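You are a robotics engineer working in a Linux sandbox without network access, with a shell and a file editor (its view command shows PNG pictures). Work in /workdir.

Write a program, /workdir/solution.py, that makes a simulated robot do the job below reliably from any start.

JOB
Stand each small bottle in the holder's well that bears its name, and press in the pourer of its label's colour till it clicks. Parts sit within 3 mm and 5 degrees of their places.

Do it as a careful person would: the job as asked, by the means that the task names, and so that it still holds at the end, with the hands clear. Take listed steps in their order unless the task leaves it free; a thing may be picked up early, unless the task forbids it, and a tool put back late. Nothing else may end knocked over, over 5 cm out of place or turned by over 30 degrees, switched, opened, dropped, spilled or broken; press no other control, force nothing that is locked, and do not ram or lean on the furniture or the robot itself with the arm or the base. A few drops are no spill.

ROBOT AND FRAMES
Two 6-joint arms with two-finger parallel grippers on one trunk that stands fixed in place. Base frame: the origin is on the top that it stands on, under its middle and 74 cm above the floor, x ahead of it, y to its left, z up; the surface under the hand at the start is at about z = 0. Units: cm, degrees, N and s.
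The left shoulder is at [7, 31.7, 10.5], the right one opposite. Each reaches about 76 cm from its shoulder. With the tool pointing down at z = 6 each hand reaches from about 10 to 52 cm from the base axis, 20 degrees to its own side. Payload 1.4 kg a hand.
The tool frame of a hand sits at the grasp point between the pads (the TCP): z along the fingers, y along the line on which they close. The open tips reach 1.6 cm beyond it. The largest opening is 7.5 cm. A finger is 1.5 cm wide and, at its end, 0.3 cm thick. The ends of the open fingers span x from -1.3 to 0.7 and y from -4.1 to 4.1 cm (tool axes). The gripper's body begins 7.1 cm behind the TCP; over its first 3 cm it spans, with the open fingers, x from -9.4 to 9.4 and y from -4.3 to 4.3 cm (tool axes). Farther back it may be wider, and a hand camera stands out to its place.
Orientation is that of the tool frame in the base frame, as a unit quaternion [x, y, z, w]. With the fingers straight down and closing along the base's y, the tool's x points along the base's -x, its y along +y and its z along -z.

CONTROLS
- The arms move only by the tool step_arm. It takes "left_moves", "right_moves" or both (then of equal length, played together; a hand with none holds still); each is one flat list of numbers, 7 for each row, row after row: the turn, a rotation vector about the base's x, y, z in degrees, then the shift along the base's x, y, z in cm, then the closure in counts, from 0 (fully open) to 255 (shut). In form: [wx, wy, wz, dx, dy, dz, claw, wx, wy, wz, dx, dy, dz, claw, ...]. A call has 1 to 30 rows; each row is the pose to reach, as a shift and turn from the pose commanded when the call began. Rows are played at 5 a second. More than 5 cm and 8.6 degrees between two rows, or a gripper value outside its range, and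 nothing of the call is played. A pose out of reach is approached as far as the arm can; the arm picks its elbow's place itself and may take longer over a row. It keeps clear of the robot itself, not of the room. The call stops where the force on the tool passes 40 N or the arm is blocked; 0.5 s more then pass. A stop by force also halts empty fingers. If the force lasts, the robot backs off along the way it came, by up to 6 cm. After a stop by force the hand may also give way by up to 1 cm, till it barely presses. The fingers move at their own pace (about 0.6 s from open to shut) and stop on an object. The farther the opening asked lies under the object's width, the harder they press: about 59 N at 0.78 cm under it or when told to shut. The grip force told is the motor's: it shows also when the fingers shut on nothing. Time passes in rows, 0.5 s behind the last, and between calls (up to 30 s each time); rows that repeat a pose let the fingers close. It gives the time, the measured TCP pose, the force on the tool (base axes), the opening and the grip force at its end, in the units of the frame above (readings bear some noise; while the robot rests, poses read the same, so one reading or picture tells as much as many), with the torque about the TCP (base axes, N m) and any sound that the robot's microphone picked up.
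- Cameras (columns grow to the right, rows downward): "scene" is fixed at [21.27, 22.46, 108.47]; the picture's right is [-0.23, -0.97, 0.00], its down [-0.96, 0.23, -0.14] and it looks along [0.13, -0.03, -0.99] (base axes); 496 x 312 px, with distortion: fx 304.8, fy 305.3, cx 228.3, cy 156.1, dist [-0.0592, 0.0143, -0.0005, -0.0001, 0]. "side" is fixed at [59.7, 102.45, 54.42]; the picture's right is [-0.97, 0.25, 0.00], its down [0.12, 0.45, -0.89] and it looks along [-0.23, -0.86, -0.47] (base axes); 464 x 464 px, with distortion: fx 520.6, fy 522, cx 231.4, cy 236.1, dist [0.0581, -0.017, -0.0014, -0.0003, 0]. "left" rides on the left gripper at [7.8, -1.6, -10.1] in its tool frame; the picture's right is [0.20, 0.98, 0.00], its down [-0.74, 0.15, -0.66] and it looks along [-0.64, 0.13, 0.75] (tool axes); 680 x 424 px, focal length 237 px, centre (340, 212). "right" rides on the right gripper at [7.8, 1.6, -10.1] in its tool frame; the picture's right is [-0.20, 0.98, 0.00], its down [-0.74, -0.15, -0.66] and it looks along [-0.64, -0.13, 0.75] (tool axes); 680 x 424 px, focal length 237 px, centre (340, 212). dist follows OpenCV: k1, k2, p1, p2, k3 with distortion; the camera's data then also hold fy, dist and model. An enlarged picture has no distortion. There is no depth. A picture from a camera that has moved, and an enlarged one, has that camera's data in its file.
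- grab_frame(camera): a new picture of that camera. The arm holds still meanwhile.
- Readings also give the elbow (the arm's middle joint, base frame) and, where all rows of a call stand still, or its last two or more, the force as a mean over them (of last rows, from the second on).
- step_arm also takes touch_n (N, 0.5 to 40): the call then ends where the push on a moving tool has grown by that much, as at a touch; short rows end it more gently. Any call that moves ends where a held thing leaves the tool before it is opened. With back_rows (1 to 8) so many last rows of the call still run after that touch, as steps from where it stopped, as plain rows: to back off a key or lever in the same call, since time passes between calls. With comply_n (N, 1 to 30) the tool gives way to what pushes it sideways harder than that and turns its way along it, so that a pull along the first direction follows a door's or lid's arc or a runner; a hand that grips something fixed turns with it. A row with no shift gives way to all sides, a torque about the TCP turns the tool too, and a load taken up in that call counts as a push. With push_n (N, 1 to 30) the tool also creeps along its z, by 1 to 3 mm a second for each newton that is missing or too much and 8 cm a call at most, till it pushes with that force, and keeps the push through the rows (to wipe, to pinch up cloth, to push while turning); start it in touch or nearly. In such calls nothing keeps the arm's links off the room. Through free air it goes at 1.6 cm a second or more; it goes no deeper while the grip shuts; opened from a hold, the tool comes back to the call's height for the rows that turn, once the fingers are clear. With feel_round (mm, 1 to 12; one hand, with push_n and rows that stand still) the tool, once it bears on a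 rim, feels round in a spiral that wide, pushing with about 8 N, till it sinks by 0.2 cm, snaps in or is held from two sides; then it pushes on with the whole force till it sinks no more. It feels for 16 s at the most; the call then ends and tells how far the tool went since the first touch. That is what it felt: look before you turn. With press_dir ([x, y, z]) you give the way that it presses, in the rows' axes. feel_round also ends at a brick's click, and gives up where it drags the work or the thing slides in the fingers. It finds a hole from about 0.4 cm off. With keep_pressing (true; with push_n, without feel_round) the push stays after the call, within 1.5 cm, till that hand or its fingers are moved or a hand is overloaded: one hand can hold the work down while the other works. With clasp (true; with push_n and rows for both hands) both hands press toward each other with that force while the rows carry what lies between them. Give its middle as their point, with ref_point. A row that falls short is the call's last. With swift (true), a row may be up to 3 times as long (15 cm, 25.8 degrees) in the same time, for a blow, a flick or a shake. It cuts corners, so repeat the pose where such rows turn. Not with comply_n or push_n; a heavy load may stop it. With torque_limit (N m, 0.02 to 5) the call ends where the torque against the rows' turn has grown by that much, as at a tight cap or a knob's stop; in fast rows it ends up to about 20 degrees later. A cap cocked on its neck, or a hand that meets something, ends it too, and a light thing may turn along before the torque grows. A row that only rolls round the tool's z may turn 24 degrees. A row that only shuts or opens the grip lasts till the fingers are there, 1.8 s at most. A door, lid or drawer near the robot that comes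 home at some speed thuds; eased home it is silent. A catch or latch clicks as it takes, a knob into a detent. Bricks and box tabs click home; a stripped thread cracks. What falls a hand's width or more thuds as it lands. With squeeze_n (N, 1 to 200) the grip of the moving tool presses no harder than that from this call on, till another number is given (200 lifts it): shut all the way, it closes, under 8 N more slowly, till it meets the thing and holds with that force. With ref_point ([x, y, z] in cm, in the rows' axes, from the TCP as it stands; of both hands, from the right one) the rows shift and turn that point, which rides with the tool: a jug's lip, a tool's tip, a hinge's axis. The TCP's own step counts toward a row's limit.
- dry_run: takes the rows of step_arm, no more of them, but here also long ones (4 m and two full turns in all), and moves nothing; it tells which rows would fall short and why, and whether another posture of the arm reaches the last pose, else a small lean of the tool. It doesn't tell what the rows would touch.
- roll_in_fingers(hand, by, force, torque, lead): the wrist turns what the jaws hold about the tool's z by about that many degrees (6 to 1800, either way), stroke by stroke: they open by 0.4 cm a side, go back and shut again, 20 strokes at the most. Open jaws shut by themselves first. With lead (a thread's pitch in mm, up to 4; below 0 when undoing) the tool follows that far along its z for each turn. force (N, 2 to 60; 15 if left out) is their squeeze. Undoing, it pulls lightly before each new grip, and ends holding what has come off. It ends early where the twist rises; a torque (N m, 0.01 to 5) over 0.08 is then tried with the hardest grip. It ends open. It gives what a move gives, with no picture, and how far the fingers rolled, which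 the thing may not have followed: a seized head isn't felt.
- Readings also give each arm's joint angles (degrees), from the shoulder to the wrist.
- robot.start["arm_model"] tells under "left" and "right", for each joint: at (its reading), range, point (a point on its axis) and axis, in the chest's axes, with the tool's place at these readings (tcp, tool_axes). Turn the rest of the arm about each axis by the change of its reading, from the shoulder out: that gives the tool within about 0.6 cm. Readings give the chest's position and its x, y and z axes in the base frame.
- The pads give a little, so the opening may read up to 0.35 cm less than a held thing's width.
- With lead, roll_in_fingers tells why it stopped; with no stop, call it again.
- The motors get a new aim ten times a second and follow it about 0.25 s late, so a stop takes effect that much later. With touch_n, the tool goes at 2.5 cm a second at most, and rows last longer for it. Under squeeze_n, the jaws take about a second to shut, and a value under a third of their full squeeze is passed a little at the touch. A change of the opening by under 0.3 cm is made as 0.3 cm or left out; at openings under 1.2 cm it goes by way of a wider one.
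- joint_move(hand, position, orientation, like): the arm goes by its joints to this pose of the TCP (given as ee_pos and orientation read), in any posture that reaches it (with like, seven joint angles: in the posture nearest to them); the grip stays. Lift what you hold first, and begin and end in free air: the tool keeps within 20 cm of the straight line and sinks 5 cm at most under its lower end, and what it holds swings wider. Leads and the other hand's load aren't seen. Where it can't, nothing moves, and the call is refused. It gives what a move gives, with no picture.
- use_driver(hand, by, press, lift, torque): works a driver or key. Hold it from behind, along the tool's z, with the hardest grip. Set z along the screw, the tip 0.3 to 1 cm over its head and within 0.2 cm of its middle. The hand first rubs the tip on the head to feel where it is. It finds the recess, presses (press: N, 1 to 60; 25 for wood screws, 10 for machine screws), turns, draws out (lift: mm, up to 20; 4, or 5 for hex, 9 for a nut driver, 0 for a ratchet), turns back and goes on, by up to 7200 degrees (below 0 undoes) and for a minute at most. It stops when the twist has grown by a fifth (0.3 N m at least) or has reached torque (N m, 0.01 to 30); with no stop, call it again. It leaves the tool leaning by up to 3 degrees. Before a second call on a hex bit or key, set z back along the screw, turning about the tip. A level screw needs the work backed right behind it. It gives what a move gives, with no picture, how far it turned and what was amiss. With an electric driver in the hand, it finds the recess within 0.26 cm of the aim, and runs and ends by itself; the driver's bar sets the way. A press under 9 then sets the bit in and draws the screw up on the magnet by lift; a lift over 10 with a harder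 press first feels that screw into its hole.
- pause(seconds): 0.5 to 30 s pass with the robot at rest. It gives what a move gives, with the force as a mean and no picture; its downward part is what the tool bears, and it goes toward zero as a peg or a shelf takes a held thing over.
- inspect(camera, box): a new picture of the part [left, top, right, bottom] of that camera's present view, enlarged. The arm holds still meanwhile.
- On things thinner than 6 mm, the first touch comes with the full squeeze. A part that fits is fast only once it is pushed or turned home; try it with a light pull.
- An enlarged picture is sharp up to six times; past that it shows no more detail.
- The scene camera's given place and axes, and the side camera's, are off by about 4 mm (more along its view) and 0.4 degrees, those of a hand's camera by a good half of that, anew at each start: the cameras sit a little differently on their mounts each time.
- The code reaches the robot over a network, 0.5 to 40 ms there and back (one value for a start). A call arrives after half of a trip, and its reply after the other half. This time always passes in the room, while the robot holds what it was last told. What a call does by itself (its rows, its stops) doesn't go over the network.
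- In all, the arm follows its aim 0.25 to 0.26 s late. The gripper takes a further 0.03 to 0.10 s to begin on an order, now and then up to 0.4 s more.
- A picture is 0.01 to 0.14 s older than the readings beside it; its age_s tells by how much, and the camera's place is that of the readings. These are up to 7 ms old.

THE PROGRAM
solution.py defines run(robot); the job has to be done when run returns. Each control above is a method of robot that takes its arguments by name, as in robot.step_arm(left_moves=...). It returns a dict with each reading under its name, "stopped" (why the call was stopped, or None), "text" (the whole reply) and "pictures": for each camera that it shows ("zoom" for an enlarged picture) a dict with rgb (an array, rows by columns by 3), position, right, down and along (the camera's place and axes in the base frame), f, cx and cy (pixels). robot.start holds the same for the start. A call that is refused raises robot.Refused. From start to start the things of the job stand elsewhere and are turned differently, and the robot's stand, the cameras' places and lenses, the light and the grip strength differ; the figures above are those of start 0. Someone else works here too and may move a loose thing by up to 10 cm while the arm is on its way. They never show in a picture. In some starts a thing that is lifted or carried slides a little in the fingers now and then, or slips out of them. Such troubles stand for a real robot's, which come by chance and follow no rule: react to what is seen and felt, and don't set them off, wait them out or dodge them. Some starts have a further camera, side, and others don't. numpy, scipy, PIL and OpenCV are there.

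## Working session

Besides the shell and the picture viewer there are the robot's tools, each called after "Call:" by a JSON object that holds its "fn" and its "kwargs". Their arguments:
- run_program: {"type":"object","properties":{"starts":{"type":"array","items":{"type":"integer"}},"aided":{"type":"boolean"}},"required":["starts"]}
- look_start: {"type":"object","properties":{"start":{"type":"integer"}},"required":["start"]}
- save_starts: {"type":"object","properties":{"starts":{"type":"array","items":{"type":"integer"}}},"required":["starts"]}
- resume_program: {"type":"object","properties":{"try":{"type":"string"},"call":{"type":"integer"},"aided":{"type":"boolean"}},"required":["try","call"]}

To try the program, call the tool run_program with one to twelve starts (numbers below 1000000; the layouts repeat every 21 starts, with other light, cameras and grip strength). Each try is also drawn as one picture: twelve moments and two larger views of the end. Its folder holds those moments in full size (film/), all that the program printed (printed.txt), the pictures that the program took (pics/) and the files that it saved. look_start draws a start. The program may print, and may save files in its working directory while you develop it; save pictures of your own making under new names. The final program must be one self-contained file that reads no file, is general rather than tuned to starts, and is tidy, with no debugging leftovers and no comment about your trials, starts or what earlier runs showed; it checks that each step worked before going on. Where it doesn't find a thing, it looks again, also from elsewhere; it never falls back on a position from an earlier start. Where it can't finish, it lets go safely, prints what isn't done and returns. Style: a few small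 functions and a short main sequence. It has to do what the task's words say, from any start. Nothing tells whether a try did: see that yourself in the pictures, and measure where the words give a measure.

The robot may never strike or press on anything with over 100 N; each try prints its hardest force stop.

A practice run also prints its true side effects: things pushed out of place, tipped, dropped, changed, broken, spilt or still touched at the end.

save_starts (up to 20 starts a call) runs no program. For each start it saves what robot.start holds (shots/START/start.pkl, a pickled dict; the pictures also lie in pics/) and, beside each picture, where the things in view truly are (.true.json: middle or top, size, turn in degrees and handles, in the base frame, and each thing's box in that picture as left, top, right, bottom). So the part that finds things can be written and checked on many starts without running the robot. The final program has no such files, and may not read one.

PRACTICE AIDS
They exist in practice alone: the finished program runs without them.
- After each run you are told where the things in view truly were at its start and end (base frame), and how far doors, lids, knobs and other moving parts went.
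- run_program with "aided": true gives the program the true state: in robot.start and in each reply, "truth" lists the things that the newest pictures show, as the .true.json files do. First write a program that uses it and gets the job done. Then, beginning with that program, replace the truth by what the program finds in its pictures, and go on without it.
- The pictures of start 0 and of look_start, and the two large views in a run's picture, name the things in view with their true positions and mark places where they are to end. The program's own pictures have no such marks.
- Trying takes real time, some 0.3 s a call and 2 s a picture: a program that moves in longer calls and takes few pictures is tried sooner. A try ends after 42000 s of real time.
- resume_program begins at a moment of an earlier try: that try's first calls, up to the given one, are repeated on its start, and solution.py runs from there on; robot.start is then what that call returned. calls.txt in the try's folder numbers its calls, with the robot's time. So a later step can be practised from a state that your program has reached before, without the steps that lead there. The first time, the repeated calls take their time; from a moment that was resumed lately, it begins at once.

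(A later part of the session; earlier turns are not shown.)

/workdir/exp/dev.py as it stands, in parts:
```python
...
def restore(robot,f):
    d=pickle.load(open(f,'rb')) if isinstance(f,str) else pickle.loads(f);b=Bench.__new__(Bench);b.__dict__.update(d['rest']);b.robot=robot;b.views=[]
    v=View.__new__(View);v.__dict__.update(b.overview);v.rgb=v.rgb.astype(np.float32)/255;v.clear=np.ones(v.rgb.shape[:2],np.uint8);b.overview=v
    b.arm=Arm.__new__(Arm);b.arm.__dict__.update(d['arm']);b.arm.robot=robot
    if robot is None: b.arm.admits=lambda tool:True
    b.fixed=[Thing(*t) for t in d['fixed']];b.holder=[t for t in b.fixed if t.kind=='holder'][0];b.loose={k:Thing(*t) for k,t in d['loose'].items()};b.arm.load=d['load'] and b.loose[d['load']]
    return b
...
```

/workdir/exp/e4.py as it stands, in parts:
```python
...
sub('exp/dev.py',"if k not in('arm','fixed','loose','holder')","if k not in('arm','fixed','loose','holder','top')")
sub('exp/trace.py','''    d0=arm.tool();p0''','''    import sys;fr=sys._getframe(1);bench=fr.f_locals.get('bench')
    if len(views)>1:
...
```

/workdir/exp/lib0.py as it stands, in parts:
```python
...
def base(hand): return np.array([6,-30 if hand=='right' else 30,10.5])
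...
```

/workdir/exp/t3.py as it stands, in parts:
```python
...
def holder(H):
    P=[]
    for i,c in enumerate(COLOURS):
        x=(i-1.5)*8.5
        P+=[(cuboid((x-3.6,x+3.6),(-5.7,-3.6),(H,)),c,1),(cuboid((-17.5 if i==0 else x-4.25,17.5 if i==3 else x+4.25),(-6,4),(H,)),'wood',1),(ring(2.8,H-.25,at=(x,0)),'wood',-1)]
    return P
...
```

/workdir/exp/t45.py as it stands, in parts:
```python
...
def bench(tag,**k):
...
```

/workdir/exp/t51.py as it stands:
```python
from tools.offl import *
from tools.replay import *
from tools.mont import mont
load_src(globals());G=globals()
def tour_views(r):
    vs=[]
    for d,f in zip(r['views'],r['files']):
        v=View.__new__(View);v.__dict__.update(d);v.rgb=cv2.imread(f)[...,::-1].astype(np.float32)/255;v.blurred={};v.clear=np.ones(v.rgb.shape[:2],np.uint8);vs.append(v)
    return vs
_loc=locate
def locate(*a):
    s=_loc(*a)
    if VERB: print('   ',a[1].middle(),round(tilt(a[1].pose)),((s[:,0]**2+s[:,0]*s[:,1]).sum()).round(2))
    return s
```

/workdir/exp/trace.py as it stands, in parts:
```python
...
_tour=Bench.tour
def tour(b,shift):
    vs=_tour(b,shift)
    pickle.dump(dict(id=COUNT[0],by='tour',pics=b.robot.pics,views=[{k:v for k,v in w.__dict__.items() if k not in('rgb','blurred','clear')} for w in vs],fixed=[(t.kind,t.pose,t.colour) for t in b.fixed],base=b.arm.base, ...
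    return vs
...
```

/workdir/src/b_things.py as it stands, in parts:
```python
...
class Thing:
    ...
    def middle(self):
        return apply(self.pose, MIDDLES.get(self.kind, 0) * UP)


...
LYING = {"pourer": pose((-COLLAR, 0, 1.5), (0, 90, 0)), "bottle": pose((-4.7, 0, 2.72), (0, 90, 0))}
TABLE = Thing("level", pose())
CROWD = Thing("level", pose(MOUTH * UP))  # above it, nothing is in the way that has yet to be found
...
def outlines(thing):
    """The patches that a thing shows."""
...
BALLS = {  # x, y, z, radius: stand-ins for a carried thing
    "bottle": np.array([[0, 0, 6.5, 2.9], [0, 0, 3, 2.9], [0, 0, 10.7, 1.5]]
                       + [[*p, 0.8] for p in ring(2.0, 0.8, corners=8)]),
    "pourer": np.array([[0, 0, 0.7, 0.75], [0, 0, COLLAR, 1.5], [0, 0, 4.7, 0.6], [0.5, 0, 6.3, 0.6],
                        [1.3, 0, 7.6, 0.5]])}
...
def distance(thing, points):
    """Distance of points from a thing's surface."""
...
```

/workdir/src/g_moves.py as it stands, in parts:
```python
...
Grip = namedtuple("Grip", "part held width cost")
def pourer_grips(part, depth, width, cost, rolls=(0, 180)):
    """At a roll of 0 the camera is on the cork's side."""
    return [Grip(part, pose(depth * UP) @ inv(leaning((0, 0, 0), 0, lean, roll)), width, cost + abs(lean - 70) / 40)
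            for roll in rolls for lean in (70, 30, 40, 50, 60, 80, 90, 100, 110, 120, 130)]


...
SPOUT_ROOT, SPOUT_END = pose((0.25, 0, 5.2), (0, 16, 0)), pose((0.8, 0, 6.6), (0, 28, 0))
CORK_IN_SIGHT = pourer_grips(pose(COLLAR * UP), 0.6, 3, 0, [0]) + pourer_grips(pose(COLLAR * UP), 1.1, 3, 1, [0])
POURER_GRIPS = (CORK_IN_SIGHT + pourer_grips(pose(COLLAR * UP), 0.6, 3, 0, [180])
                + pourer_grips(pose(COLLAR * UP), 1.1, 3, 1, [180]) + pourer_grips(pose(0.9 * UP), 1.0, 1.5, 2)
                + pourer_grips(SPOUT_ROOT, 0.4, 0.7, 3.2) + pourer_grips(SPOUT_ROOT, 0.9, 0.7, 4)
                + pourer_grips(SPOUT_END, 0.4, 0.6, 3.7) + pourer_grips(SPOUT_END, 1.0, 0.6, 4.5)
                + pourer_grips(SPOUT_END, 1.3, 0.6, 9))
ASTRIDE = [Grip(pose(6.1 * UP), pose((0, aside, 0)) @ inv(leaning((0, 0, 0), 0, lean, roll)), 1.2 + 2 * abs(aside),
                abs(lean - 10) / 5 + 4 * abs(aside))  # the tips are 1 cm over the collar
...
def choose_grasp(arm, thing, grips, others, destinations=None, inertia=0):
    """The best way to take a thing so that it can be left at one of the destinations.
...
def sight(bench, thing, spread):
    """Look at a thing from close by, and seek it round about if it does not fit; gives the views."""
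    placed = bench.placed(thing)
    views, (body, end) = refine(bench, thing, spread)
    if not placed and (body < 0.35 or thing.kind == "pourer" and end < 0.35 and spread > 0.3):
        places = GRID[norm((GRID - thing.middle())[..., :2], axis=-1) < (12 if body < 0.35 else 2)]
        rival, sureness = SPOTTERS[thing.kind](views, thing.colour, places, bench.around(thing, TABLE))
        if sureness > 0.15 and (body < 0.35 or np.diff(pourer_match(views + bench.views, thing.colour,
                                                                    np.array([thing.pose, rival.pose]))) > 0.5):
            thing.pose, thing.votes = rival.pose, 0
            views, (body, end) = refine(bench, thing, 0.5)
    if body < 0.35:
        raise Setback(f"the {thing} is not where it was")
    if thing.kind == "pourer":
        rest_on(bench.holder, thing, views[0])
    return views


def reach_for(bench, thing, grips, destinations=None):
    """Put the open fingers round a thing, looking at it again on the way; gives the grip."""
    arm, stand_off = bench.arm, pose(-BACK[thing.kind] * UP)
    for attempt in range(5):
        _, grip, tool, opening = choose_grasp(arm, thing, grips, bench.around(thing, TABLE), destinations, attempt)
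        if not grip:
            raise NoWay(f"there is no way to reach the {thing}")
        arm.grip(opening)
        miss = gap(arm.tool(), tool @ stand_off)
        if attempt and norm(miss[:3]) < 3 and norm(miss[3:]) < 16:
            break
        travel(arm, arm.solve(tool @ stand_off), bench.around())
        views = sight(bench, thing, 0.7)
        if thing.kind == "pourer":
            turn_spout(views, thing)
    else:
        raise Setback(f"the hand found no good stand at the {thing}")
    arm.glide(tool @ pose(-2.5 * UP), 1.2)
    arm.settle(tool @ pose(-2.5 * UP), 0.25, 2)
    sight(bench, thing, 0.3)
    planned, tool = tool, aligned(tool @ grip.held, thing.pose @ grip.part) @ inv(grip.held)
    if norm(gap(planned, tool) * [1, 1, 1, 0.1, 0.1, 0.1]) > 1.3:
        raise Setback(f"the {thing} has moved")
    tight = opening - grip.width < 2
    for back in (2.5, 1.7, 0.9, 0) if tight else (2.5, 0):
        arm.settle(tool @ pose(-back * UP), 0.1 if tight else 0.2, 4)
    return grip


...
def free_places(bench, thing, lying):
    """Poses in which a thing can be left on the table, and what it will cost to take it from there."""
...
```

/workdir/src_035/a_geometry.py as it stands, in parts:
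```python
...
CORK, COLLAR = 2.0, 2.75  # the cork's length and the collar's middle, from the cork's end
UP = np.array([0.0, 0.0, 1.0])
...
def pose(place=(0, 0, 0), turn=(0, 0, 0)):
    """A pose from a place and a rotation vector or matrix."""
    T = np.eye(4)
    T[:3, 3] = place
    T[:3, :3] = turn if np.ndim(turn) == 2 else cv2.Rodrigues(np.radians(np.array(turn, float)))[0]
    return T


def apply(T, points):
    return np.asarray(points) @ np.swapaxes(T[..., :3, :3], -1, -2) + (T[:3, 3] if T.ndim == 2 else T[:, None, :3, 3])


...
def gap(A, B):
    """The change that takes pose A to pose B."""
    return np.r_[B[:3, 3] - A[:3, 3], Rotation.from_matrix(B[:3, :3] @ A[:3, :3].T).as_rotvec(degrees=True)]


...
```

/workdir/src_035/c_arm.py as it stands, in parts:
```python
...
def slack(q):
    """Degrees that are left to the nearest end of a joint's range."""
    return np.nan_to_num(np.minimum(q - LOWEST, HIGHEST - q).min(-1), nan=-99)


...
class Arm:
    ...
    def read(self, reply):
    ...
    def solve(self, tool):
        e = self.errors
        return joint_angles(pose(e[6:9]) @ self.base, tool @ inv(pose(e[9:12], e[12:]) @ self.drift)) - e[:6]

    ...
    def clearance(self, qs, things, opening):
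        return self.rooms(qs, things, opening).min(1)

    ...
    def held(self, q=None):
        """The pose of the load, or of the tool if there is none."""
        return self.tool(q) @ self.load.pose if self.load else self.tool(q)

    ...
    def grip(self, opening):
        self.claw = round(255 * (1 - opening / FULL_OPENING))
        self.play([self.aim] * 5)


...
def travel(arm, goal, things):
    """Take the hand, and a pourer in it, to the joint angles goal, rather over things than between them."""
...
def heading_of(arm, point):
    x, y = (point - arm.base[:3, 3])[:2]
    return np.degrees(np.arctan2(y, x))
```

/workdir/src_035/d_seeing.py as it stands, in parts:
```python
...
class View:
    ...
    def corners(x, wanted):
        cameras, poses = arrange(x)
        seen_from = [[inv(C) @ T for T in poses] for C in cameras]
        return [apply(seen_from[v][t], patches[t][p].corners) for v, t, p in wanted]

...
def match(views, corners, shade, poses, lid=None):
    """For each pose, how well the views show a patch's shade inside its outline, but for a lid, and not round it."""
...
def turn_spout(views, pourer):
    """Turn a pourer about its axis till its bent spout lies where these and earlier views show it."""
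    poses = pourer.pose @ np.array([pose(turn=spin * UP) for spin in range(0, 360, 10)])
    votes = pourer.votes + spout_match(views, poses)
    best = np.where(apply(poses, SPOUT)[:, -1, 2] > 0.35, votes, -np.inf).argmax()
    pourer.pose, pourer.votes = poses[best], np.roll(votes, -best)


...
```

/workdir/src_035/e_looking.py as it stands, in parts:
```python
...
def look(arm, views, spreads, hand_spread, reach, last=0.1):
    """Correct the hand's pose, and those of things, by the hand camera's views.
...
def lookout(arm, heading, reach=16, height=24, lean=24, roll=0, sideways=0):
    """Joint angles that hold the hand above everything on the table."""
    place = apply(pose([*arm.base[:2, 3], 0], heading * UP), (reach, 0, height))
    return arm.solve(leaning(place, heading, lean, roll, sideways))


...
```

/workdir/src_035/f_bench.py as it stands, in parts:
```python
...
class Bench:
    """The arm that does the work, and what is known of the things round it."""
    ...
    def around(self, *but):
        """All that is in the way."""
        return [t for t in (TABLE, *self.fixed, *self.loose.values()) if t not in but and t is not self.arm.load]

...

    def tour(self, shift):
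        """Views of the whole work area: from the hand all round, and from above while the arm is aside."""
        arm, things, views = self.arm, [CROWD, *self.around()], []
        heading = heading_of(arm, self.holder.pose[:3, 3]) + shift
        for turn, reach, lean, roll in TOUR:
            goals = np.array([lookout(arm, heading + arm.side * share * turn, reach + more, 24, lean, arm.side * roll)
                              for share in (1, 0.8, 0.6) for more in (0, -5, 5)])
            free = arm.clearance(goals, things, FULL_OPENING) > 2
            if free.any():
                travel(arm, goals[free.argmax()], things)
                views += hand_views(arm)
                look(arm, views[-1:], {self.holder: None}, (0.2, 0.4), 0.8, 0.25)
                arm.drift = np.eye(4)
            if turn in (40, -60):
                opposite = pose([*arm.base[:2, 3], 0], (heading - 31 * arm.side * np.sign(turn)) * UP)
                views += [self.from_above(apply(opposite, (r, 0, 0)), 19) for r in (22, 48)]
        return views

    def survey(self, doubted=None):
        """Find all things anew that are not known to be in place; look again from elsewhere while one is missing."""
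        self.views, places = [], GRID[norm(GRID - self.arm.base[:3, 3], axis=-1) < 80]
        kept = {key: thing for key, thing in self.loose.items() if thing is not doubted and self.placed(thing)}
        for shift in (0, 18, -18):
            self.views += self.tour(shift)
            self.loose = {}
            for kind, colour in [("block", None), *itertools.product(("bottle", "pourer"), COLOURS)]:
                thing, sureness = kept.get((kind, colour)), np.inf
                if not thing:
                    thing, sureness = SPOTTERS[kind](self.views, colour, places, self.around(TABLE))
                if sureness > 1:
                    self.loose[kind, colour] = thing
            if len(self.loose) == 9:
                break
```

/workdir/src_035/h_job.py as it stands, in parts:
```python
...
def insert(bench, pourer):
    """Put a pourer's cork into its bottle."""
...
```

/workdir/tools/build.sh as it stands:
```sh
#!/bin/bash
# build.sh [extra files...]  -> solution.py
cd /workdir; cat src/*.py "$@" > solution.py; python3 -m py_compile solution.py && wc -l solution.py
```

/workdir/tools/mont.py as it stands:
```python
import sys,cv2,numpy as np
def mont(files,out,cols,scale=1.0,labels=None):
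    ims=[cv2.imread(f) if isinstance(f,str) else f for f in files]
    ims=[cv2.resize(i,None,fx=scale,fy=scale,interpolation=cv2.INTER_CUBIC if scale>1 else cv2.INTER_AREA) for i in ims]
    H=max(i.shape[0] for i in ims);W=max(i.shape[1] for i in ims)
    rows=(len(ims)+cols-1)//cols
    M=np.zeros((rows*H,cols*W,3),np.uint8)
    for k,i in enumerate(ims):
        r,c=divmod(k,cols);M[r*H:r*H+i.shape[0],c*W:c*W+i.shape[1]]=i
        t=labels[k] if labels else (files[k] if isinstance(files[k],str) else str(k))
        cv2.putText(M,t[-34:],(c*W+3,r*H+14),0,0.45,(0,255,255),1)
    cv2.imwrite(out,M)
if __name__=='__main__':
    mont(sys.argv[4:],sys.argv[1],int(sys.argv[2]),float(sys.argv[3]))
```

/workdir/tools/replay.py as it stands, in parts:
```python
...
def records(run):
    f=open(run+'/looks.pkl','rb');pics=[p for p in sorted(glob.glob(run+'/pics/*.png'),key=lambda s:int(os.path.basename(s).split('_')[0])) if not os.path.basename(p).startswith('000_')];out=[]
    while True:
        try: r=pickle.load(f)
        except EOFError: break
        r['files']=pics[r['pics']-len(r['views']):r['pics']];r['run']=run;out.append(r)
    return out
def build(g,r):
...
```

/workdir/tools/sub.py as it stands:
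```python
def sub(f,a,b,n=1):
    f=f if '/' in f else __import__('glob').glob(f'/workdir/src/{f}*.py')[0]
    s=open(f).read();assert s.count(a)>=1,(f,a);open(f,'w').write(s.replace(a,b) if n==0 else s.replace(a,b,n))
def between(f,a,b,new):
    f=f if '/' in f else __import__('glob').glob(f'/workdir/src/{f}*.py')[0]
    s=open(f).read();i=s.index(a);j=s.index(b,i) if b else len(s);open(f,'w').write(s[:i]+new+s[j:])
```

```bash
cd /workdir; awk '/>> insert orange/{c++} c==1' runs/036_start98/log.txt | sed 's/aim-q \[[^]]*\]//' | awk '/>> back_out/{exit} {print}' | grep -v '^[0-9]* t=.* n[78] ' | cut -c1-230 | head -70
```

```text
>> insert orange pourer
saved 397 insert
>> take orange pourer
>> reach_for orange pourer
398 t=597.5 n5 held [ 29.9  -10.1   21.23]  F [-0.19  0.51 -0.93] op 5.15 
400 t=606.1 n37 held [ 39.4  -45.81   7.76]  F [-0.1 -0.5  0.8] op 5.15 
 look d071 hand [ 0.   -0.08 -0.14 -0.19 -0.01 -0.05] | h 0.0  | po [0.65 0.35] [ 0.08 -0.18 -0.   -0.03  0.03 -4.35] | pg [0.86 0.91] 
403 t=608.1 n5 held [ 39.22 -45.86   7.8 ]  F [ 0.14 -0.16  0.74] op 5.15 
 look d072 hand [-0.03 -0.14  0.3   0.32 -0.01 -0.01] | h 0.0  | po [0.65 0.36] [ 0.06  0.1  -0.   -0.05  0.05  0.73] | pg [0.89 0.91] 
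<< reach_for 11.2s (3, 0.0)
409 t=616.2 n5 held [ 40.84 -44.48   1.89]  F [-1.26 -0.51  2.3 ] op 2.85 
410 t=618.5 n9 held [ 42.52 -42.04   5.31]  F [-0.1 -0.8 -2.1] op 2.85 
<< take 14.1s 
>> bring
411 t=624.6 n27 held [ 36.97 -14.59  15.08]  F [ 2.5 -0.4  0.4] op 2.85 
<< bring 4.8s 
>> feed orange bottle
>> line_up orange bottle
 look d073 hand [ 0.01 -0.03 -0.02 -0.04 -0.04  0.  ] | h 0.0  | po [0.63 0.37] [ 0.01  0.02  0.05 -0.03 -0.13  0.12] | bo [0.   0.66] [-0.01  0.01  0.    0.02  0.03 -0.  ]
414 t=626.5 n6 held [ 37.29 -14.23  13.69]  F [ 1.9 -1.   1.9] op 2.85 
 look d074 hand [ 0.35 -0.18  0.03 -0.03 -0.11 -0.01] | h 0.0  | po [0.64 0.51] [ 0.06  0.02 -0.02 -0.02  0.1   0.05] | bo [0.08 0.86] [-0.08  0.04 -0.   -0.08 -0.12  0.  ]
 look d075 hand [ 0.26 -0.08 -0.05  0.02 -0.08 -0.01] | h 0.0  | po [0.62 0.5 ] [ 0.    0.   -0.05  0.01  0.01 -0.02] | bo [0.17 0.79] [-0.05  0.01  0.   -0.07 -0.09  0.  ]
 look d076 hand [ 0.11 -0.04  0.05  0.03 -0.01 -0.  ] | h 0.0  | po [0.62 0.43] [ 0.01  0.01 -0.01  0.01 -0.07 -0.01] | bo [0.08 0.79] [-0.02  0.   -0.   -0.06 -0.06  0.  ]
 look d077 hand [ 0.04 -0.06 -0.06  0.04  0.02 -0.  ] | h 0.0  | po [0.61 0.42] [-0.    0.   -0.    0.03 -0.07 -0.05] | bo [0.   0.77] [-0.01  0.01  0.   -0.09 -0.05  0.  ]
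439 t=660.7 n5 held [ 36.97 -14.23  13.8 ]  F [4.5 1.4 1.7] op 2.85 
 look d078 hand [ 0.06 -0.08  0.06  0.04  0.01 -0.  ] | h 0.0  | po [0.62 0.42] [ 0.01  0.   -0.    0.03 -0.07 -0.06] | bo [0.   0.75] [-0.01  0.01 -0.   -0.09 -0.05  0.  ]
<< line_up 52.4s 
>> lower
451 t=680.3 n4 held [ 37.09 -14.14  13.5 ]  F [4.03 0.73 0.75] op 2.85 
452 t=681.6 n4 held [ 37.02 -14.22  13.39]  F [4.93 0.51 2.6 ] op 2.85 
453 t=682.7 n3 held [ 36.99 -14.22  13.36]  F [4.99 1.24 3.32] op 2.85 
454 t=683.9 n3 held [ 37.   -14.22  13.35]  F [5.01 1.17 3.58] op 2.85 
<< lower 6.2s -0.1463981965999661
455 t=687.8 n17 held [ 36.94 -14.52  14.03]  F [ 2.7 -0.6 -1.3] op 2.85 
>> line_up orange bottle
 look d079 hand [-0.06  0.02 -0.11  0.09  0.05  0.  ] | h 0.0  | po [0.62 0.45] [ 0.    0.   -0.    0.02 -0.11 -0.03] | bo [0.   0.82] [ 0.02 -0.01  0.   -0.08 -0.01 -0.  ]
458 t=689.5 n5 held [ 37.11 -13.95  13.39]  F [1.1 0.1 2.1] op 2.85 
 look d080 hand [ 0.03 -0.01  0.04  0.08  0.02  0.  ] | h 0.0  | po [0.63 0.42] [ 0.01  0.01 -0.    0.01 -0.12 -0.02] | bo [0.08 0.72] [-0.   -0.01 -0.   -0.08 -0.04 -0.  ]
 look d081 hand [ 0.01 -0.01  0.    0.08  0.03  0.  ] | h 0.0  | po [0.61 0.43] [-0.    0.   -0.    0.03 -0.1  -0.07] | bo [0.08 0.75] [ 0.   -0.01  0.   -0.08 -0.03 -0.  ]
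 look d082 hand [ 0.01 -0.    0.    0.08  0.04 -0.  ] | h 0.0  | po [0.63 0.45] [ 0.01  0.   -0.    0.04 -0.1  -0.08] | bo [0.16 0.75] [ 0.   -0.01 -0.   -0.07 -0.04 -0.  ]
 look d083 hand [ 0.01 -0.   -0.01  0.07  0.05 -0.01] | h 0.0  | po [0.62 0.45] [ 0.    0.   -0.01  0.04 -0.08 -0.1 ] | bo [0.17 0.75] [ 0.   -0.01 -0.   -0.06 -0.04 -0.  ]
 look d084 hand [ 0.01 -0.01  0.    0.05  0.03 -0.  ] | h 0.0  | po [0.64 0.45] [ 0.02  0.01  0.    0.04 -0.04 -0.08] | bo [0.17 0.75] [ 0.   -0.    0.   -0.06 -0.03  0.  ]
<< line_up 51.1s 
>> lower
495 t=741.8 n4 held [ 37.12 -13.87  13.16]  F [3.13 0.43 1.12] op 2.85 
496 t=743.1 n4 held [ 37.09 -13.88  13.08]  F [3.95 0.65 2.43] op 2.85 
497 t=744.2 n3 held [ 37.06 -13.9   13.05]  F [3.92 1.5  3.46] op 2.85 
498 t=745.4 n3 held [ 37.07 -13.91  13.05]  F [3.69 1.23 3.88] op 2.85 
<< lower 6.9s 0.14734087356428205
499 t=749.3 n17 held [ 36.99 -14.2   13.69]  F [ 2.3 -0.2 -2.1] op 2.85 
>> line_up orange bottle
 look d085 hand [-0.02 -0.   -0.04  0.05  0.04 -0.  ] | h 0.0  | po [0.64 0.44] [ 0.    0.   -0.    0.06 -0.05 -0.13] | bo [0.08 0.82] [ 0.01 -0.    0.   -0.06 -0.03  0.  ]
502 t=751.2 n6 held [ 36.63 -14.17  14.08]  F [4.4 1.4 1.3] op 2.85 
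 look d086 hand [ 0.03 -0.05  0.09  0.07  0.06 -0.01] | h 0.0  | po [0.62 0.45] [ 0.   -0.   -0.    0.06 -0.05 -0.14] | bo [0.   0.81] [-0.    0.   -0.   -0.09 -0.06  0.  ]
509 t=760.8 n5 held [ 36.74 -14.11  13.96]  F [4.4 0.8 1.3] op 2.85 
 look d087 hand [ 0.03 -0.03 -0.02  0.04  0.02 -0.  ] | h 0.0  | po [0.62 0.45] [ 0.   -0.    0.    0.06 -0.06 -0.13] | bo [0.   0.77] [-0.   -0.    0.   -0.06 -0.04  0.  ]
516 t=770.5 n4 held [ 36.76 -14.09  13.91]  F [5.  0.6 1.4] op 2.85 
 look d088 hand [-0.   -0.01 -0.02  0.06  0.04  0.  ] | h 0.0  | po [0.62 0.53] [ 0.01 -0.    0.    0.05 -0.07 -0.12] | bo [0.   0.79] [ 0.   -0.    0.   -0.06 -0.04 -0.  ]
523 t=780.3 n5 held [ 36.75 -14.08  13.97]  F [ 1.9 -2.1 -0.2] op 2.85 
 look d089 hand [0.   0.02 0.01 0.08 0.03 0.  ] | h 0.0  | po [0.62 0.5 ] [ 0.   -0.   -0.    0.06 -0.09 -0.13] | bo [0.   0.81] [ 0.   -0.01 -0.   -0.06 -0.03 -0.  ]
530 t=790.5 n5 held [ 36.67 -14.05  14.01]  F [5.9 0.3 1.5] op 2.85 
 look d090 hand [0.03 0.01 0.04 0.05 0.   0.01] | h 0.0  | po [0.59 0.51] [ 0.   -0.    0.    0.05 -0.1  -0.13] | bo [0.   0.79] [-0.   -0.01 -0.   -0.05 -0.04  0.  ]
537 t=800.3 n5 held [ 36.72 -13.99  13.97]  F [4.7 0.9 1.5] op 2.85 
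<< line_up 55.7s 
>> lower
543 t=812.0 n5 held [ 36.66 -14.09  13.97]  F [ 4.38  0.74 -0.05] op 2.85 
544 t=813.4 n4 held [ 36.62 -14.13  13.92]  F [4.51 1.52 2.17] op 2.85 
545 t=814.5 n3 held [ 36.58 -14.13  13.87]  F [4.77 1.4  3.02] op 2.85 
546 t=815.6 n3 held [ 36.59 -14.13  13.87]  F [3.72 0.77 3.44] op 2.85 
<< lower 6.2s -0.6726185232972384
```

```bash
cd /workdir; awk '/>> set_aside blue/{c++} c>=2' runs/036_start92/log.txt | sed 's/aim-q \[[^]]*\]//' | awk '/>> set_aside green/{exit} {print}' | grep -v 'look d[0-9]* hand [^|]*| h [0-9.]* *$' | cut -c1-200 | head -48
```

```text
>> set_aside blue pourer
saved 220 set_aside
>> take blue pourer
>> reach_for blue pourer
228 t=159.3 n5 held [ 37.05 -50.45   8.26]  F [ 0.33  0.25 -1.18] op 5.18 
229 t=164.4 n22 held [ 15.55 -22.15   8.08]  F [0.2 0.1 1.6] op 5.18 
 look d027 hand [ 0.34 -0.02 -0.06  0.07 -0.66 -0.28] | h 7.5  | b [1.]  | pb [0.9 0.5] [-0.01  0.03  0.    0.13  0.18 -0.21]
256 t=168.6 n5 held [ 15.88 -22.25   8.01]  F [ 0.38 -0.24  0.55] op 5.18 
258 t=177.3 n38 held [ 17.33 -23.83   8.28]  F [ 0.  -0.2  0.3] op 5.18 
 look d028 hand [ 0.55 -0.39 -0.13 -0.26 -0.71  0.  ] | h 5.0  | b [0.]  | pb [0.83 0.67] [ 0.22 -0.04 -0.01  0.05  0.06  0.54]
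267 t=180.3 n5 held [ 18.19 -24.25   8.02]  F [ 0.38 -0.14  0.76] op 5.18 
269 t=188.8 n37 held [ 15.62 -22.35   7.97]  F [ 0.1 -0.7  1.3] op 5.18 
 look d029 hand [ 0.35 -0.02 -0.02  0.07 -0.6  -0.12] | h 7.5  | b [1.]  | pb [0.67 0.52] [-0.21  0.01 -0.    0.05  0.08 -0.52]
296 t=193.2 n5 held [ 16.5  -22.76   7.81]  F [ 0.78 -0.55  0.79] op 5.18 
298 t=201.0 n33 held [ 17.34 -23.89   8.27]  F [0.2 0.8 0.7] op 5.18 
 look d030 hand [ 0.59 -0.35 -0.16 -0.25 -0.72 -0.03] | h 5.0  | b [0.]  | pb [0.84 0.69] [ 0.2   0.   -0.01  0.04  0.05  0.43]
309 t=204.1 n5 held [ 18.24 -24.24   7.97]  F [ 0.13 -0.46  0.74] op 5.18 
311 t=211.8 n33 held [ 15.66 -22.33   8.02]  F [ 0.4  1.2 -0.3] op 5.18 
 look d031 hand [ 0.35 -0.01 -0.02 -0.06 -0.73  0.19] | h 7.4  | b [1.]  | pb [0.64 0.48] [-0.2  -0.01  0.   -0.    0.01 -0.49]
!! reach_for the hand found no good stand at the blue pourer
!! take the hand found no good stand at the blue pourer
!! set_aside the hand found no good stand at the blue pourer
>> back_out
saved 313 back_out
314 t=213.2 n3 held [ 16.66 -22.65   7.88]  F [ 0.3   0.83 -0.17] op 5.18 
315 t=215.0 n5 held [ 16.67 -22.66   7.87]  F [0.75 0.5  0.24] op 7.46 
316 t=216.7 n6 held [ 16.98 -22.23  10.95]  F [-0.2 -1.  -1.1] op 7.46 
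317 t=218.2 n5 held [ 17.15 -21.98  13.03]  F [-0.3 -0.9 -2. ] op 7.46 
<< back_out 2.8s 
318 t=220.7 n9 held [ 17.91 -11.93  23.97]  F [-0.2 -0.6 -2.3] op 7.46 
322 t=224.2 n14 held [ 21.1  -13.94  24.28]  F [-0.4 -0.9 -0.4] op 7.46 
324 t=227.8 n14 held [ 27.05 -23.69  24.03]  F [1.4 0.8 1.5] op 7.46 
326 t=229.9 n7 held [ 27.32 -35.17  24.04]  F [-0.8  0.7 -1.8] op 7.46 
328 t=233.7 n15 held [ 30.62 -53.25  24.09]  F [-1.3  1.6 -1.5] op 7.46 
332 t=235.9 n7 held [ 24.28 -41.91  24.07]  F [ 0.6 -1.4  2. ] op 7.46 
334 t=238.0 n7 held [ 28.27 -31.4   24.11]  F [-0.7 -1.6 -1.8] op 7.46 
336 t=240.4 n8 held [ 31.01 -17.48  24.12]  F [-1.4 -2.1 -1.7] op 7.46 
== survey 44s | None block [ 28.1 -29.7  -0. ] 0 | blue bottle [29.   8.5  6. ] 0 | orange bottle [14.5 -7.7  6. ] 0 | green bottle [ 51.2 -21.4   6. ] 0 | red bottle [ 59.6 -33.5   6. ] 0 | blue pour
>> set_aside blue pourer
saved 377 set_aside
>> take blue pourer
>> reach_for blue pourer
417 t=260.7 n5 held [ 31.06 -17.29  24.27]  F [-0.69 -0.69 -0.98] op 3.67 
418 t=267.0 n28 held [ 16.59 -27.54   7.94]  F [0.3 0.9 1.7] op 3.67 
 look d040 hand [ 0.4  -0.06  0.07 -0.28 -0.66  0.31] | h 8.4  | b [0.59]  | pb [0.7  0.81] [ 0.04 -0.11  0.   -0.09 -0.12 -0.47]
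426 t=269.7 n5 held [ 16.92 -27.58   8.  ]  F [0.97 0.31 0.64] op 5.18 
427 t=273.7 n17 held [ 15.47 -22.47   8.16]  F [-0.1 -0.6  0.2] op 5.18 
 look d041 hand [ 0.37 -0.04 -0.03  0.05 -0.7  -0.24] | h 7.4  | b [1.]  | pb [0.91 0.5 ] [-0.06  0.08 -0.    0.18  0.24  0.27]
```

```bash
cd /workdir; cd runs/036_start98; grep -n '^41[1-9] \|^42[0-9] ' log.txt | cut -c1-200; ls film; cd ../..; python3 tools/mont.py v/m.jpg 2 0.8 runs/036_start98/d073_look_0.jpg runs/036_start98/d078_look_0.jpg runs/036_start98/d090_look_0.jpg runs/036_start98/film/$(ls runs/036_start98/film | sed -n 8p)
```

```text
474:411 t=624.6 n27 held [ 36.97 -14.59  15.08] aim-q [ 0.32 -1.03  1.01 -1.24  0.2   0.8 ] F [ 2.5 -0.4  0.4] op 2.85 
479:414 t=626.5 n6 held [ 37.29 -14.23  13.69] aim-q [ 0.2   0.47  1.13  0.3   0.46 -0.63] F [ 1.9 -1.   1.9] op 2.85 
480:415 t=628.4 n7 held [ 37.13 -14.17  13.75] aim-q [ 0.11 -0.9   0.99  1.58  0.56 -0.64] F [2.1 0.3 1.5] op 2.85 
481:416 t=630.3 n7 held [ 36.97 -14.23  13.63] aim-q [ 0.11 -0.66  0.87  1.92  0.47 -0.64] F [2.2 0.5 1.4] op 2.85 
482:417 t=632.2 n7 held [ 36.99 -14.3   13.44] aim-q [0.09 0.63 0.77 2.17 0.46 0.44] F [ 1.5 -0.7  0.8] op 2.85 
483:418 t=634.2 n7 held [ 37.01 -14.3   13.34] aim-q [ 0.08  0.44  0.78  2.25  0.55 -0.64] F [ 1.1 -0.8  1.8] op 2.85 
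485:421 t=636.5 n8 held [ 37.   -14.54  13.3 ] aim-q [ 0.17 -1.12  0.84  2.07  1.34 -0.45] F [3.1 0.7 0.7] op 2.85 
486:422 t=638.4 n7 held [ 36.92 -14.45  13.41] aim-q [ 0.02 -0.87  0.81  2.07  1.75  0.21] F [2.7 1.  0.4] op 2.85 
487:423 t=640.3 n7 held [ 36.9  -14.43  13.43] aim-q [ 0.03 -0.82  0.8   2.16  1.92 -0.09] F [2.7 1.7 0.9] op 2.85 
488:424 t=642.2 n7 held [ 36.89 -14.4   13.43] aim-q [ 0.04 -0.8   0.76  2.22  1.92 -1.61] F [4.1 0.6 0.3] op 2.85 
490:427 t=644.4 n7 held [ 36.93 -14.31  13.71] aim-q [ 0.02 -0.78  0.76  2.67  2.5  -1.01] F [ 3.4  0.5 -0.1] op 2.85 
491:428 t=646.5 n8 held [ 36.95 -14.26  13.63] aim-q [0.06 0.68 0.73 2.73 2.04 0.21] F [ 1.2 -0.9  1.5] op 2.85 
492:429 t=648.6 n8 held [ 36.96 -14.28  13.63] aim-q [ 0.19  0.67  0.75  2.73  1.96 -1.73] F [ 1.4 -1.3  0.6] op 2.85 
00_0s.png
01_36s.png
02_89s.png
03_146s.png
04_209s.png
05_291s.png
06_405s.png
07_557s.png
08_725s.png
09_896s.png
10_1046s.png
11_1205s.png
```

View /workdir/v/m.jpg

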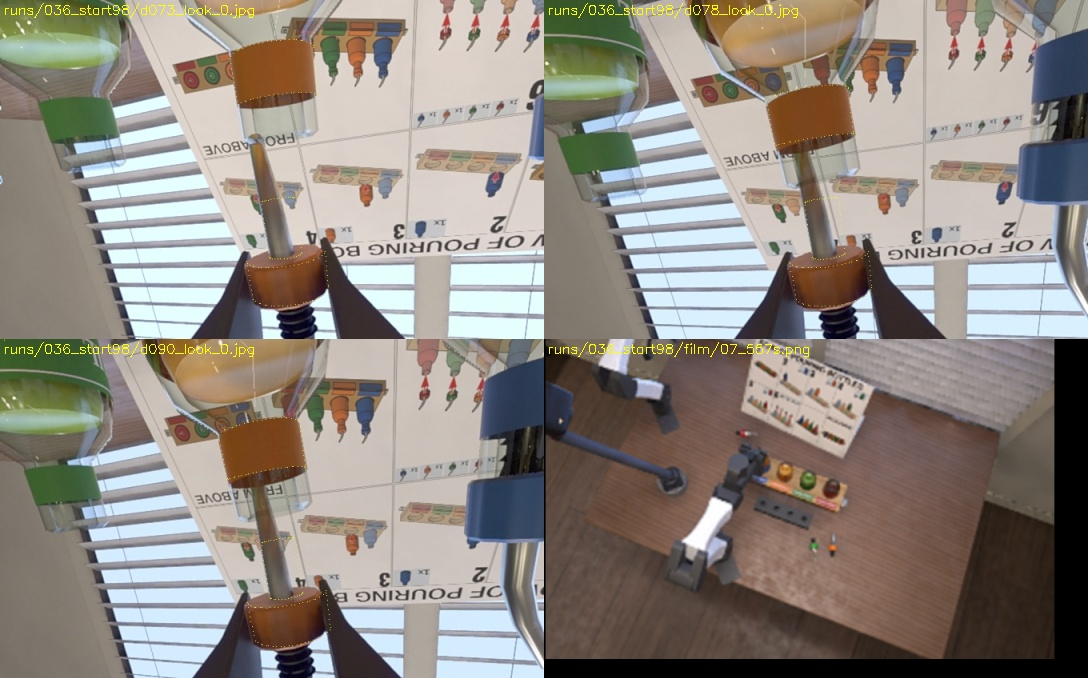

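```bash
cd /workdir; awk '/>> set_aside orange/{c++} c==1' runs/036_start98/log.txt | awk '/>> set_aside green/{exit} {print}' | grep 'look\|>>' | cut -c1-220; grep '^== survey' runs/036_start98/log.txt | cut -c1-500; python3 tools/mont.py v/m.jpg 3 0.6 $(ls runs/036_start98/d0{19,20,21,22,23,24,25,71,72}_look_0.jpg 2>/dev/null)
```

```text
>> set_aside orange pourer
>> take orange pourer
>> reach_for orange pourer
 look d020 hand [0.1  0.11 0.05 0.1  0.02 0.25] | h 10.3  | b [0.97]  | po [0.78 0.17] [ 0.05  0.19 -0.    0.02  0.01  4.37]
 look d021 hand [ 0.03 -0.15 -0.01  0.06 -0.16 -0.39] | h 8.7  | b [0.99]  | po [0.7 0. ] [-0.06 -0.03 -0.   -0.   -0.    0.03]
>> bring
 look d022 hand [-0. -0.  0. -0.  0. -0.] | h 0.0  | po [0.06 0.15] [-0.05 -0.1  -0.19  0.11 -0.17  0.22]
>> lower
>> let_go
 look d023 hand [ 0.15 -0.01 -0.06  0.09 -0.05 -0.16] | h 1.0  | po [0.14 0.  ] [ 0.41 -0.6   0.    0.   -0.   -0.69]
 look d024 hand [-0.02 -0.01 -0.02  0.01 -0.01 -0.06] | h 1.0  | po [0.88 0.02] [-0.4   0.35 -0.   -0.02  0.01 10.12]
== survey 83s | None block [ 31.1 -26.2  -0. ] 0 | blue bottle [17.6  3.9  6. ] 0 | orange bottle [20.6 -9.5  6. ] 0 | green bottle [ 24.4 -39.3   6. ] 0 | red bottle [ 60.4 -47.5   6. ] 0 | blue pourer [38.1 -1.5  1.4] 90 | orange pourer [ 37.4 -26.6   1.5] 90 | green pourer [ 60.  -31.7   1.4] 90 | red pourer [ 47.1 -12.8   1.5] 90
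== survey 26s | None block [ 31.1 -26.2  -0. ] 0 | blue bottle [30.9 -8.3  7. ] 0 | orange bottle [ 36.7 -14.3   7. ] 1 | green bottle [ 42.9 -20.4   7. ] 0 | red bottle [ 48.9 -26.4   7. ] 0 | blue pourer [30.9 -8.2 13.5] 0 | orange pourer [ 41.5 -49.    1.5] 90 | green pourer [ 35.7 -41.2   1.5] 90 | red pourer [29.8  7.   1.5] 90
```

View /workdir/v/m.jpg

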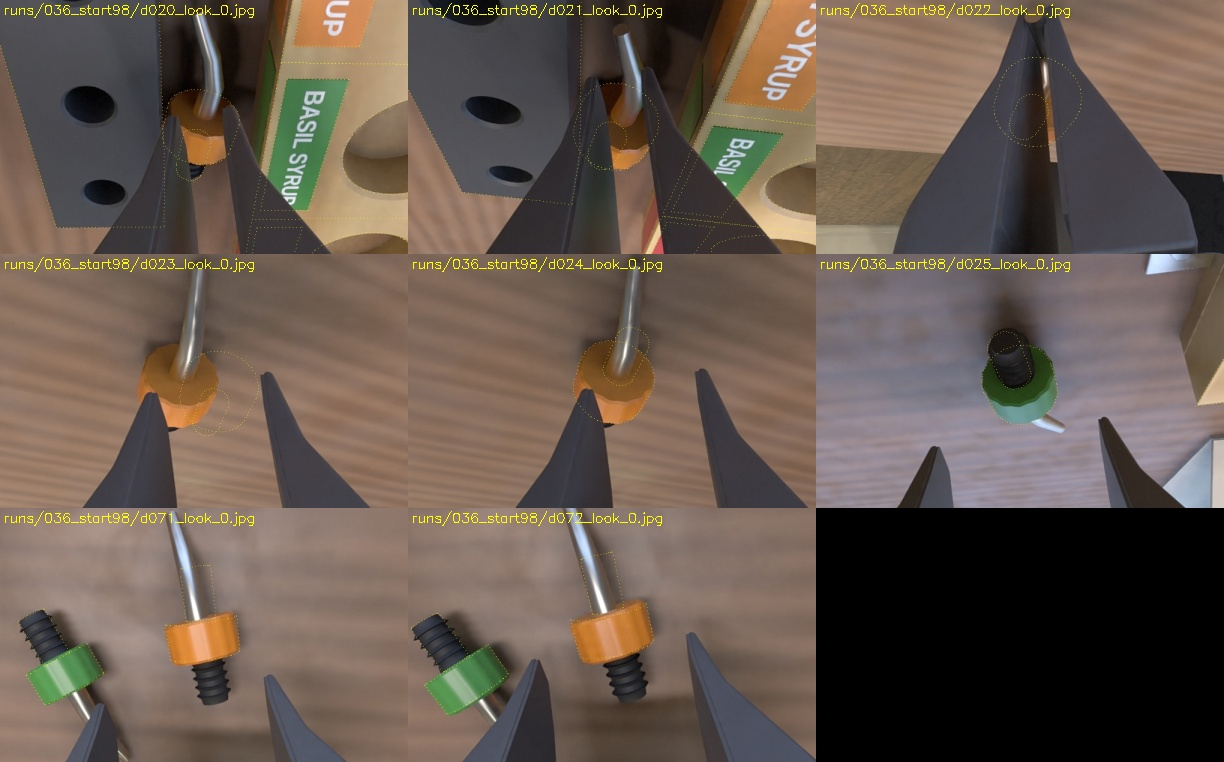

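```bash
cd /workdir; cat > exp/t61.py <<'E'
exec(open('exp/t51.py').read().split('_loc=locate')[0])
import glob
out=[]
for run in sorted(glob.glob('runs/036_*')+glob.glob('runs/035_*')):
    if not os.path.exists(run+'/looks.pkl'): continue
    last=None
    for r in records(run):
        if r['by']!='watch': last=None;continue
        ks=[(k,l) for k,p,c,s,l in r['things']]
        if ('pourer',True) not in ks or ('bottle',False) not in ks: continue
        if last is not None and 'start98' not in run: continue
        last=1
        a,vs,sp=build(G,r)
        sh=look(a,vs,sp,*r['args'])[0]
        cork=outlines(a.load)[1].corners[::3]
        out.append((run[5:],r['id'],sh[a.load].max(0)[1].round(2),match(vs,cork,'dark',a.held()[None])[0].round(2)))
for o in sorted(out,key=lambda o:o[3])[:34]: print(*o)
print(len(out),np.percentile([o[3] for o in out],[30,50,90]))
E
python3 - < exp/t61.py
```

```text
036_start98 66 0.26 0.0
036_start98 132 0.34 0.0
036_start98 80 0.42 0.01
036_start98 81 0.43 0.01
036_start98 82 0.45 0.01
036_start98 83 0.45 0.01
036_start98 84 0.45 0.01
036_start98 74 0.51 0.02
036_start98 75 0.5 0.02
036_start98 77 0.42 0.02
036_start98 85 0.44 0.02
036_start98 91 0.48 0.02
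036_start98 121 0.28 0.02
036_start98 89 0.5 0.03
036_start98 90 0.51 0.03
036_start98 92 0.45 0.03
036_start98 93 0.45 0.03
036_start98 73 0.37 0.04
036_start98 76 0.43 0.04
036_start98 78 0.42 0.04
036_start98 88 0.53 0.04
036_start98 79 0.45 0.05
036_start98 86 0.45 0.05
036_start98 87 0.45 0.05
036_start100 85 0.56 0.19
036_start79 97 0.56 0.19
035_start84 65 0.45 0.23
036_start98 110 0.43 0.43
035_start56 109 0.83 0.45
036_start85 87 0.54 0.53
036_start94 82 0.76 0.63
036_start97 109 0.62 0.66
035_start85 126 0.83 0.68
035_start86 56 0.92 0.69
125 [0.77 1.21 1.93]
```

```bash
cd /workdir; cat > exp/t62.py <<'E'
exec(open('exp/t51.py').read().split('_loc=locate')[0])
import glob
b=restore(None,sorted(glob.glob('runs/036_start96/state*.pkl'),key=lambda s:int(s.split('state')[1][:-4]))[-1]);arm=b.arm
h=heading_of(arm,b.holder.pose[:3,3]);print(norm((b.holder.pose-arm.base)[:2,3]))
for lean in (15,24,33):
  for roll in (0,80):
    print(lean,roll,[(r,slack(lookout(arm,h,r,24,lean,roll)).round(),arm.clearance(lookout(arm,h,r,24,lean,roll)[None],[CROWD,*b.around()],7.5)[0].round(1)) for r in (34,38,42,46,50)].__repr__().replace('np.float64',''))
E
python3 - < exp/t62.py
```

```text
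33.617320910349214
15 0 [(34, (-6.0), (-9.0)), (38, (-15.0), (-9.0)), (42, (-99.0), (-9.0)), (46, (-99.0), (-9.0)), (50, (-99.0), (-9.0))]
15 80 [(34, (-1.0), (0.8)), (38, (-5.0), (-9.0)), (42, (-15.0), (-9.0)), (46, (-99.0), (-9.0)), (50, (-99.0), (-9.0))]
24 0 [(34, (8.0), (3.5)), (38, (5.0), (5.6)), (42, (-2.0), (-0.1)), (46, (-99.0), (-9.0)), (50, (-99.0), (-9.0))]
24 80 [(34, (12.0), (4.3)), (38, (11.0), (3.9)), (42, (8.0), (6.3)), (46, (0.0), (2.1)), (50, (-99.0), (-9.0))]
33 0 [(34, (21.0), (3.5)), (38, (20.0), (5.8)), (42, (18.0), (8.9)), (46, (12.0), (8.1)), (50, (-99.0), (-9.0))]
33 80 [(34, (24.0), (3.8)), (38, (25.0), (3.9)), (42, (24.0), (6.0)), (46, (21.0), (8.4)), (50, (15.0), (7.8))]
```

```bash
cd /workdir; python3 - <<'E'
import sys
sys.path.insert(0,'tools')
from sub import *
sub('g',"""                + pourer_grips(SPOUT_END, 1.3, 0.6, 9))
""","""                + pourer_grips(SPOUT_END, 1.3, 0.6, 9) + BY_THE_FACES)
""")
sub('g',"""CORK_IN_SIGHT = pourer""","""BY_THE_FACES = [Grip(pose(COLLAR * UP), pose((0, 0, 2.5), (side, 0, 0)), 1.5, 8) for side in (-90, 90)]
CORK_IN_SIGHT = pourer""")
sub('g',"thing.kind == \"pourer\" and end < 0.35 and spread > 0.3","thing.kind == \"pourer\" and end < 0.7 and spread > 0.3")
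sub('g',"""        travel(arm, arm.solve(tool @ stand_off), bench.around())
        views = sight(bench, thing, 0.7)
        if thing.kind == "pourer":
            turn_spout(views, thing)
""","""        travel(arm, arm.solve(tool @ stand_off), bench.around())
        expected, views = thing.pose, sight(bench, thing, 0.7)
        if thing.kind == "pourer":
            turn_spout(views, thing)
        if attempt and norm(gap(expected, thing.pose) * [1, 1, 1, 0.04, 0.04, 0.04]) < 0.6:
            break
""")
sub('e',"""    def tour(self, shift):""","""    def tour(self, shift, farther):""")
sub('e',"for share in (1, 0.8, 0.6) for more in (0, -5, 5)])","for share in (1, 0.8, 0.6) for more in (farther, farther - 5, farther + 5, 0)])")
sub('e',"""        for shift in (0, 18, -18):
            self.views += self.tour(shift)""","""        for shift, farther in ((0, 0), (15, 17), (-15, 10)):
            self.views += self.tour(shift, farther)""")
sub('exp/trace.py',"def tour(b,shift):\n    vs=_tour(b,shift)","def tour(b,*a):\n    vs=_tour(b,*a)")
E
cat > exp/t63.py <<'E'
exec(open('exp/t51.py').read().split('_loc=locate')[0])
import glob,time
b=restore(None,sorted(glob.glob('runs/036_start97/state*.pkl'),key=lambda s:int(s.split('state')[1][:-4]))[-1]);arm=b.arm
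p=b.loose['pourer','blue'];print(p.middle(),p.pose[:3,2])
places,_=free_places(b,p,True)
g=choose_grasp(arm,p,POURER_GRIPS,b.around(p,TABLE),places);print(g.cost,g.grip and g.grip.width)
h=heading_of(arm,p.middle())
for r in (62,66,68,70,72,74,76):
    row=[]
    for yaw in range(0,360,30):
        p.pose=pose([*arm.base[:2,3],0],h*UP)@pose((r,0,0),yaw*UP)@LYING['pourer']@pose(turn=90*UP)
        g=choose_grasp(arm,p,POURER_GRIPS,b.around(p,TABLE),places)
        row.append(f'{g.cost:4.1f}/{g.grip.width if g.grip else 0:3.1f}')
    print(r,*row)
E
python3 - < exp/t63.py
```

```text
[ 79.94 -42.8    1.46] [-0.2  -0.98 -0.  ]
inf None
62  3.2/3.0  4.4/3.0  5.5/1.5  4.3/1.5  4.7/1.5  5.7/0.6  5.9/0.6  6.0/0.6  4.7/1.5  4.3/1.5  5.4/1.5  4.3/3.0
66  inf/0.0  5.9/1.5  6.2/0.6  5.1/1.5  6.2/0.6  5.7/0.6  6.9/0.6  6.5/0.6  6.0/0.7  5.1/1.5  6.2/1.5  5.9/1.5
68  inf/0.0  7.6/0.6  6.2/0.6  6.1/0.6  6.3/0.6  6.9/0.6  7.0/0.6  7.4/0.7  6.0/0.7  6.9/0.7  7.0/1.5  inf/0.0
70  inf/0.0 13.9/0.6  6.2/0.6  6.1/0.6  6.6/0.6  6.9/0.6  inf/0.0  7.4/0.7  6.8/0.7  6.9/0.7  7.5/0.7  inf/0.0
72  inf/0.0  inf/0.0  6.4/0.6  6.4/0.6  7.2/0.6  8.4/0.6  inf/0.0  7.3/0.7  6.8/0.7  6.9/0.7  inf/0.0  inf/0.0
74  inf/0.0  inf/0.0  inf/0.0  6.4/0.6  7.6/0.6  inf/0.0  inf/0.0 13.0/0.7  6.8/0.7  7.5/0.7  inf/0.0  inf/0.0
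76  inf/0.0  inf/0.0  inf/0.0  7.8/0.6  7.9/0.6  inf/0.0  inf/0.0 13.4/0.6 15.0/0.6  inf/0.0  inf/0.0  inf/0.0Traceback (most recent call last):
  File "<stdin>", line 21, in <module>
  File "/workdir/tools/sub.py", line 3, in sub
    s=open(f).read();assert s.count(a)>=1,(f,a);open(f,'w').write(s.replace(a,b) if n==0 else s.replace(a,b,n))
                            ^^^^^^^^^^^^^
AssertionError: ('/workdir/src/e_looking.py', '    def tour(self, shift):')
```

```bash
cd /workdir; python3 - <<'E'
import sys
sys.path.insert(0,'tools')
from sub import *
sub('f',"""    def tour(self, shift):""","""    def tour(self, shift, farther):""")
sub('f',"for share in (1, 0.8, 0.6) for more in (0, -5, 5)])","for share in (1, 0.8, 0.6) for more in (farther, farther - 5, farther + 5, 0)])")
sub('f',"""        for shift in (0, 18, -18):
            self.views += self.tour(shift)""","""        for shift, farther in ((0, 0), (15, 17), (-15, 10)):
            self.views += self.tour(shift, farther)""")
sub('exp/trace.py',"def tour(b,shift):\n    vs=_tour(b,shift)","def tour(b,*a):\n    vs=_tour(b,*a)")
E
cat > exp/t64.py <<'E'
exec(open('exp/t51.py').read().split('_loc=locate')[0])
import glob,time
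rng=np.random.default_rng(1)
tot=Counter()
for run in ('036_start97','036_start96','036_start99'):
    fs=sorted(glob.glob(f'runs/{run}/state*.pkl'),key=lambda s:int(s.split('state')[1][:-4]))
    b=restore(None,fs[-3]);arm=b.arm
    p=b.loose['pourer','red'];others=b.around(p,TABLE)
    n=0
    while n<25:
        xy=apply(b.holder.pose,(rng.uniform(-24,24),rng.uniform(-20,14),0))
        p.pose=pose(xy,rng.uniform(0,360)*UP)@LYING['pourer']@pose(turn=rng.choice([-40,40])*UP)
        B=BALLS['pourer'];d=min((distance(o,apply(p.pose,B[:,:3]))-B[:,3]).min() for o in others)
        if not 0<d<.6: continue
        n+=1
        places,_=free_places(b,p,True)
        g=choose_grasp(arm,p,POURER_GRIPS[:-2],others,places);g2=choose_grasp(arm,p,BY_THE_FACES,others,places)
        tot[g.cost<99,g2.cost<99,g2.cost<g.cost]+=1
        if g.cost>10: print(run,apply(inv(b.holder.pose),p.middle()),round(g.cost,1),round(g2.cost,1),flush=True)
print(tot)
E
timeout 570 python3 - < exp/t64.py
```

```text
036_start97 [-8.71  5.57  1.5 ] 13.9 9.6
036_start97 [2.73 6.14 1.5 ] 11.7 inf
036_start97 [-23.26  -9.71   1.5 ] 12.2 inf
036_start97 [-20.06  -0.08   1.5 ] 15.4 9.4
036_start99 [6.03 5.76 1.5 ] 11.7 inf
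036_start99 [5.44 9.15 1.5 ] 11.4 17.7
036_start99 [-4.12 10.73  1.5 ] inf 8.8
036_start99 [18.85 11.35  1.5 ] 10.6 13.8
036_start99 [ 9.44 13.77  1.5 ] 12.2 9.2
036_start99 [-5.84 13.35  1.5 ] inf inf
036_start99 [ 0.74 -7.75  1.5 ] 13.6 14.3
036_start99 [-5.48  9.51  1.5 ] 11.1 10.4
Counter({(np.True_, np.True_, np.False_): 59, (np.True_, False, np.False_): 10, (np.True_, np.True_, np.True_): 4, (False, np.True_, np.True_): 1, (False, False, False): 1})
```

```bash
cd /workdir; cat > exp/force.py <<'E'
POURER_GRIPS=[g._replace(cost=0) for g in BY_THE_FACES]+[g._replace(cost=g.cost+6) for g in POURER_GRIPS[:-2]]
_sh=Bench.seek_holder
Bench.seek_holder=lambda b,arm=None: _sh(b,arm) if arm else None
E
tools/build.sh exp/dev.py exp/force.py exp/trace.py
```

```text
1607 solution.py
```

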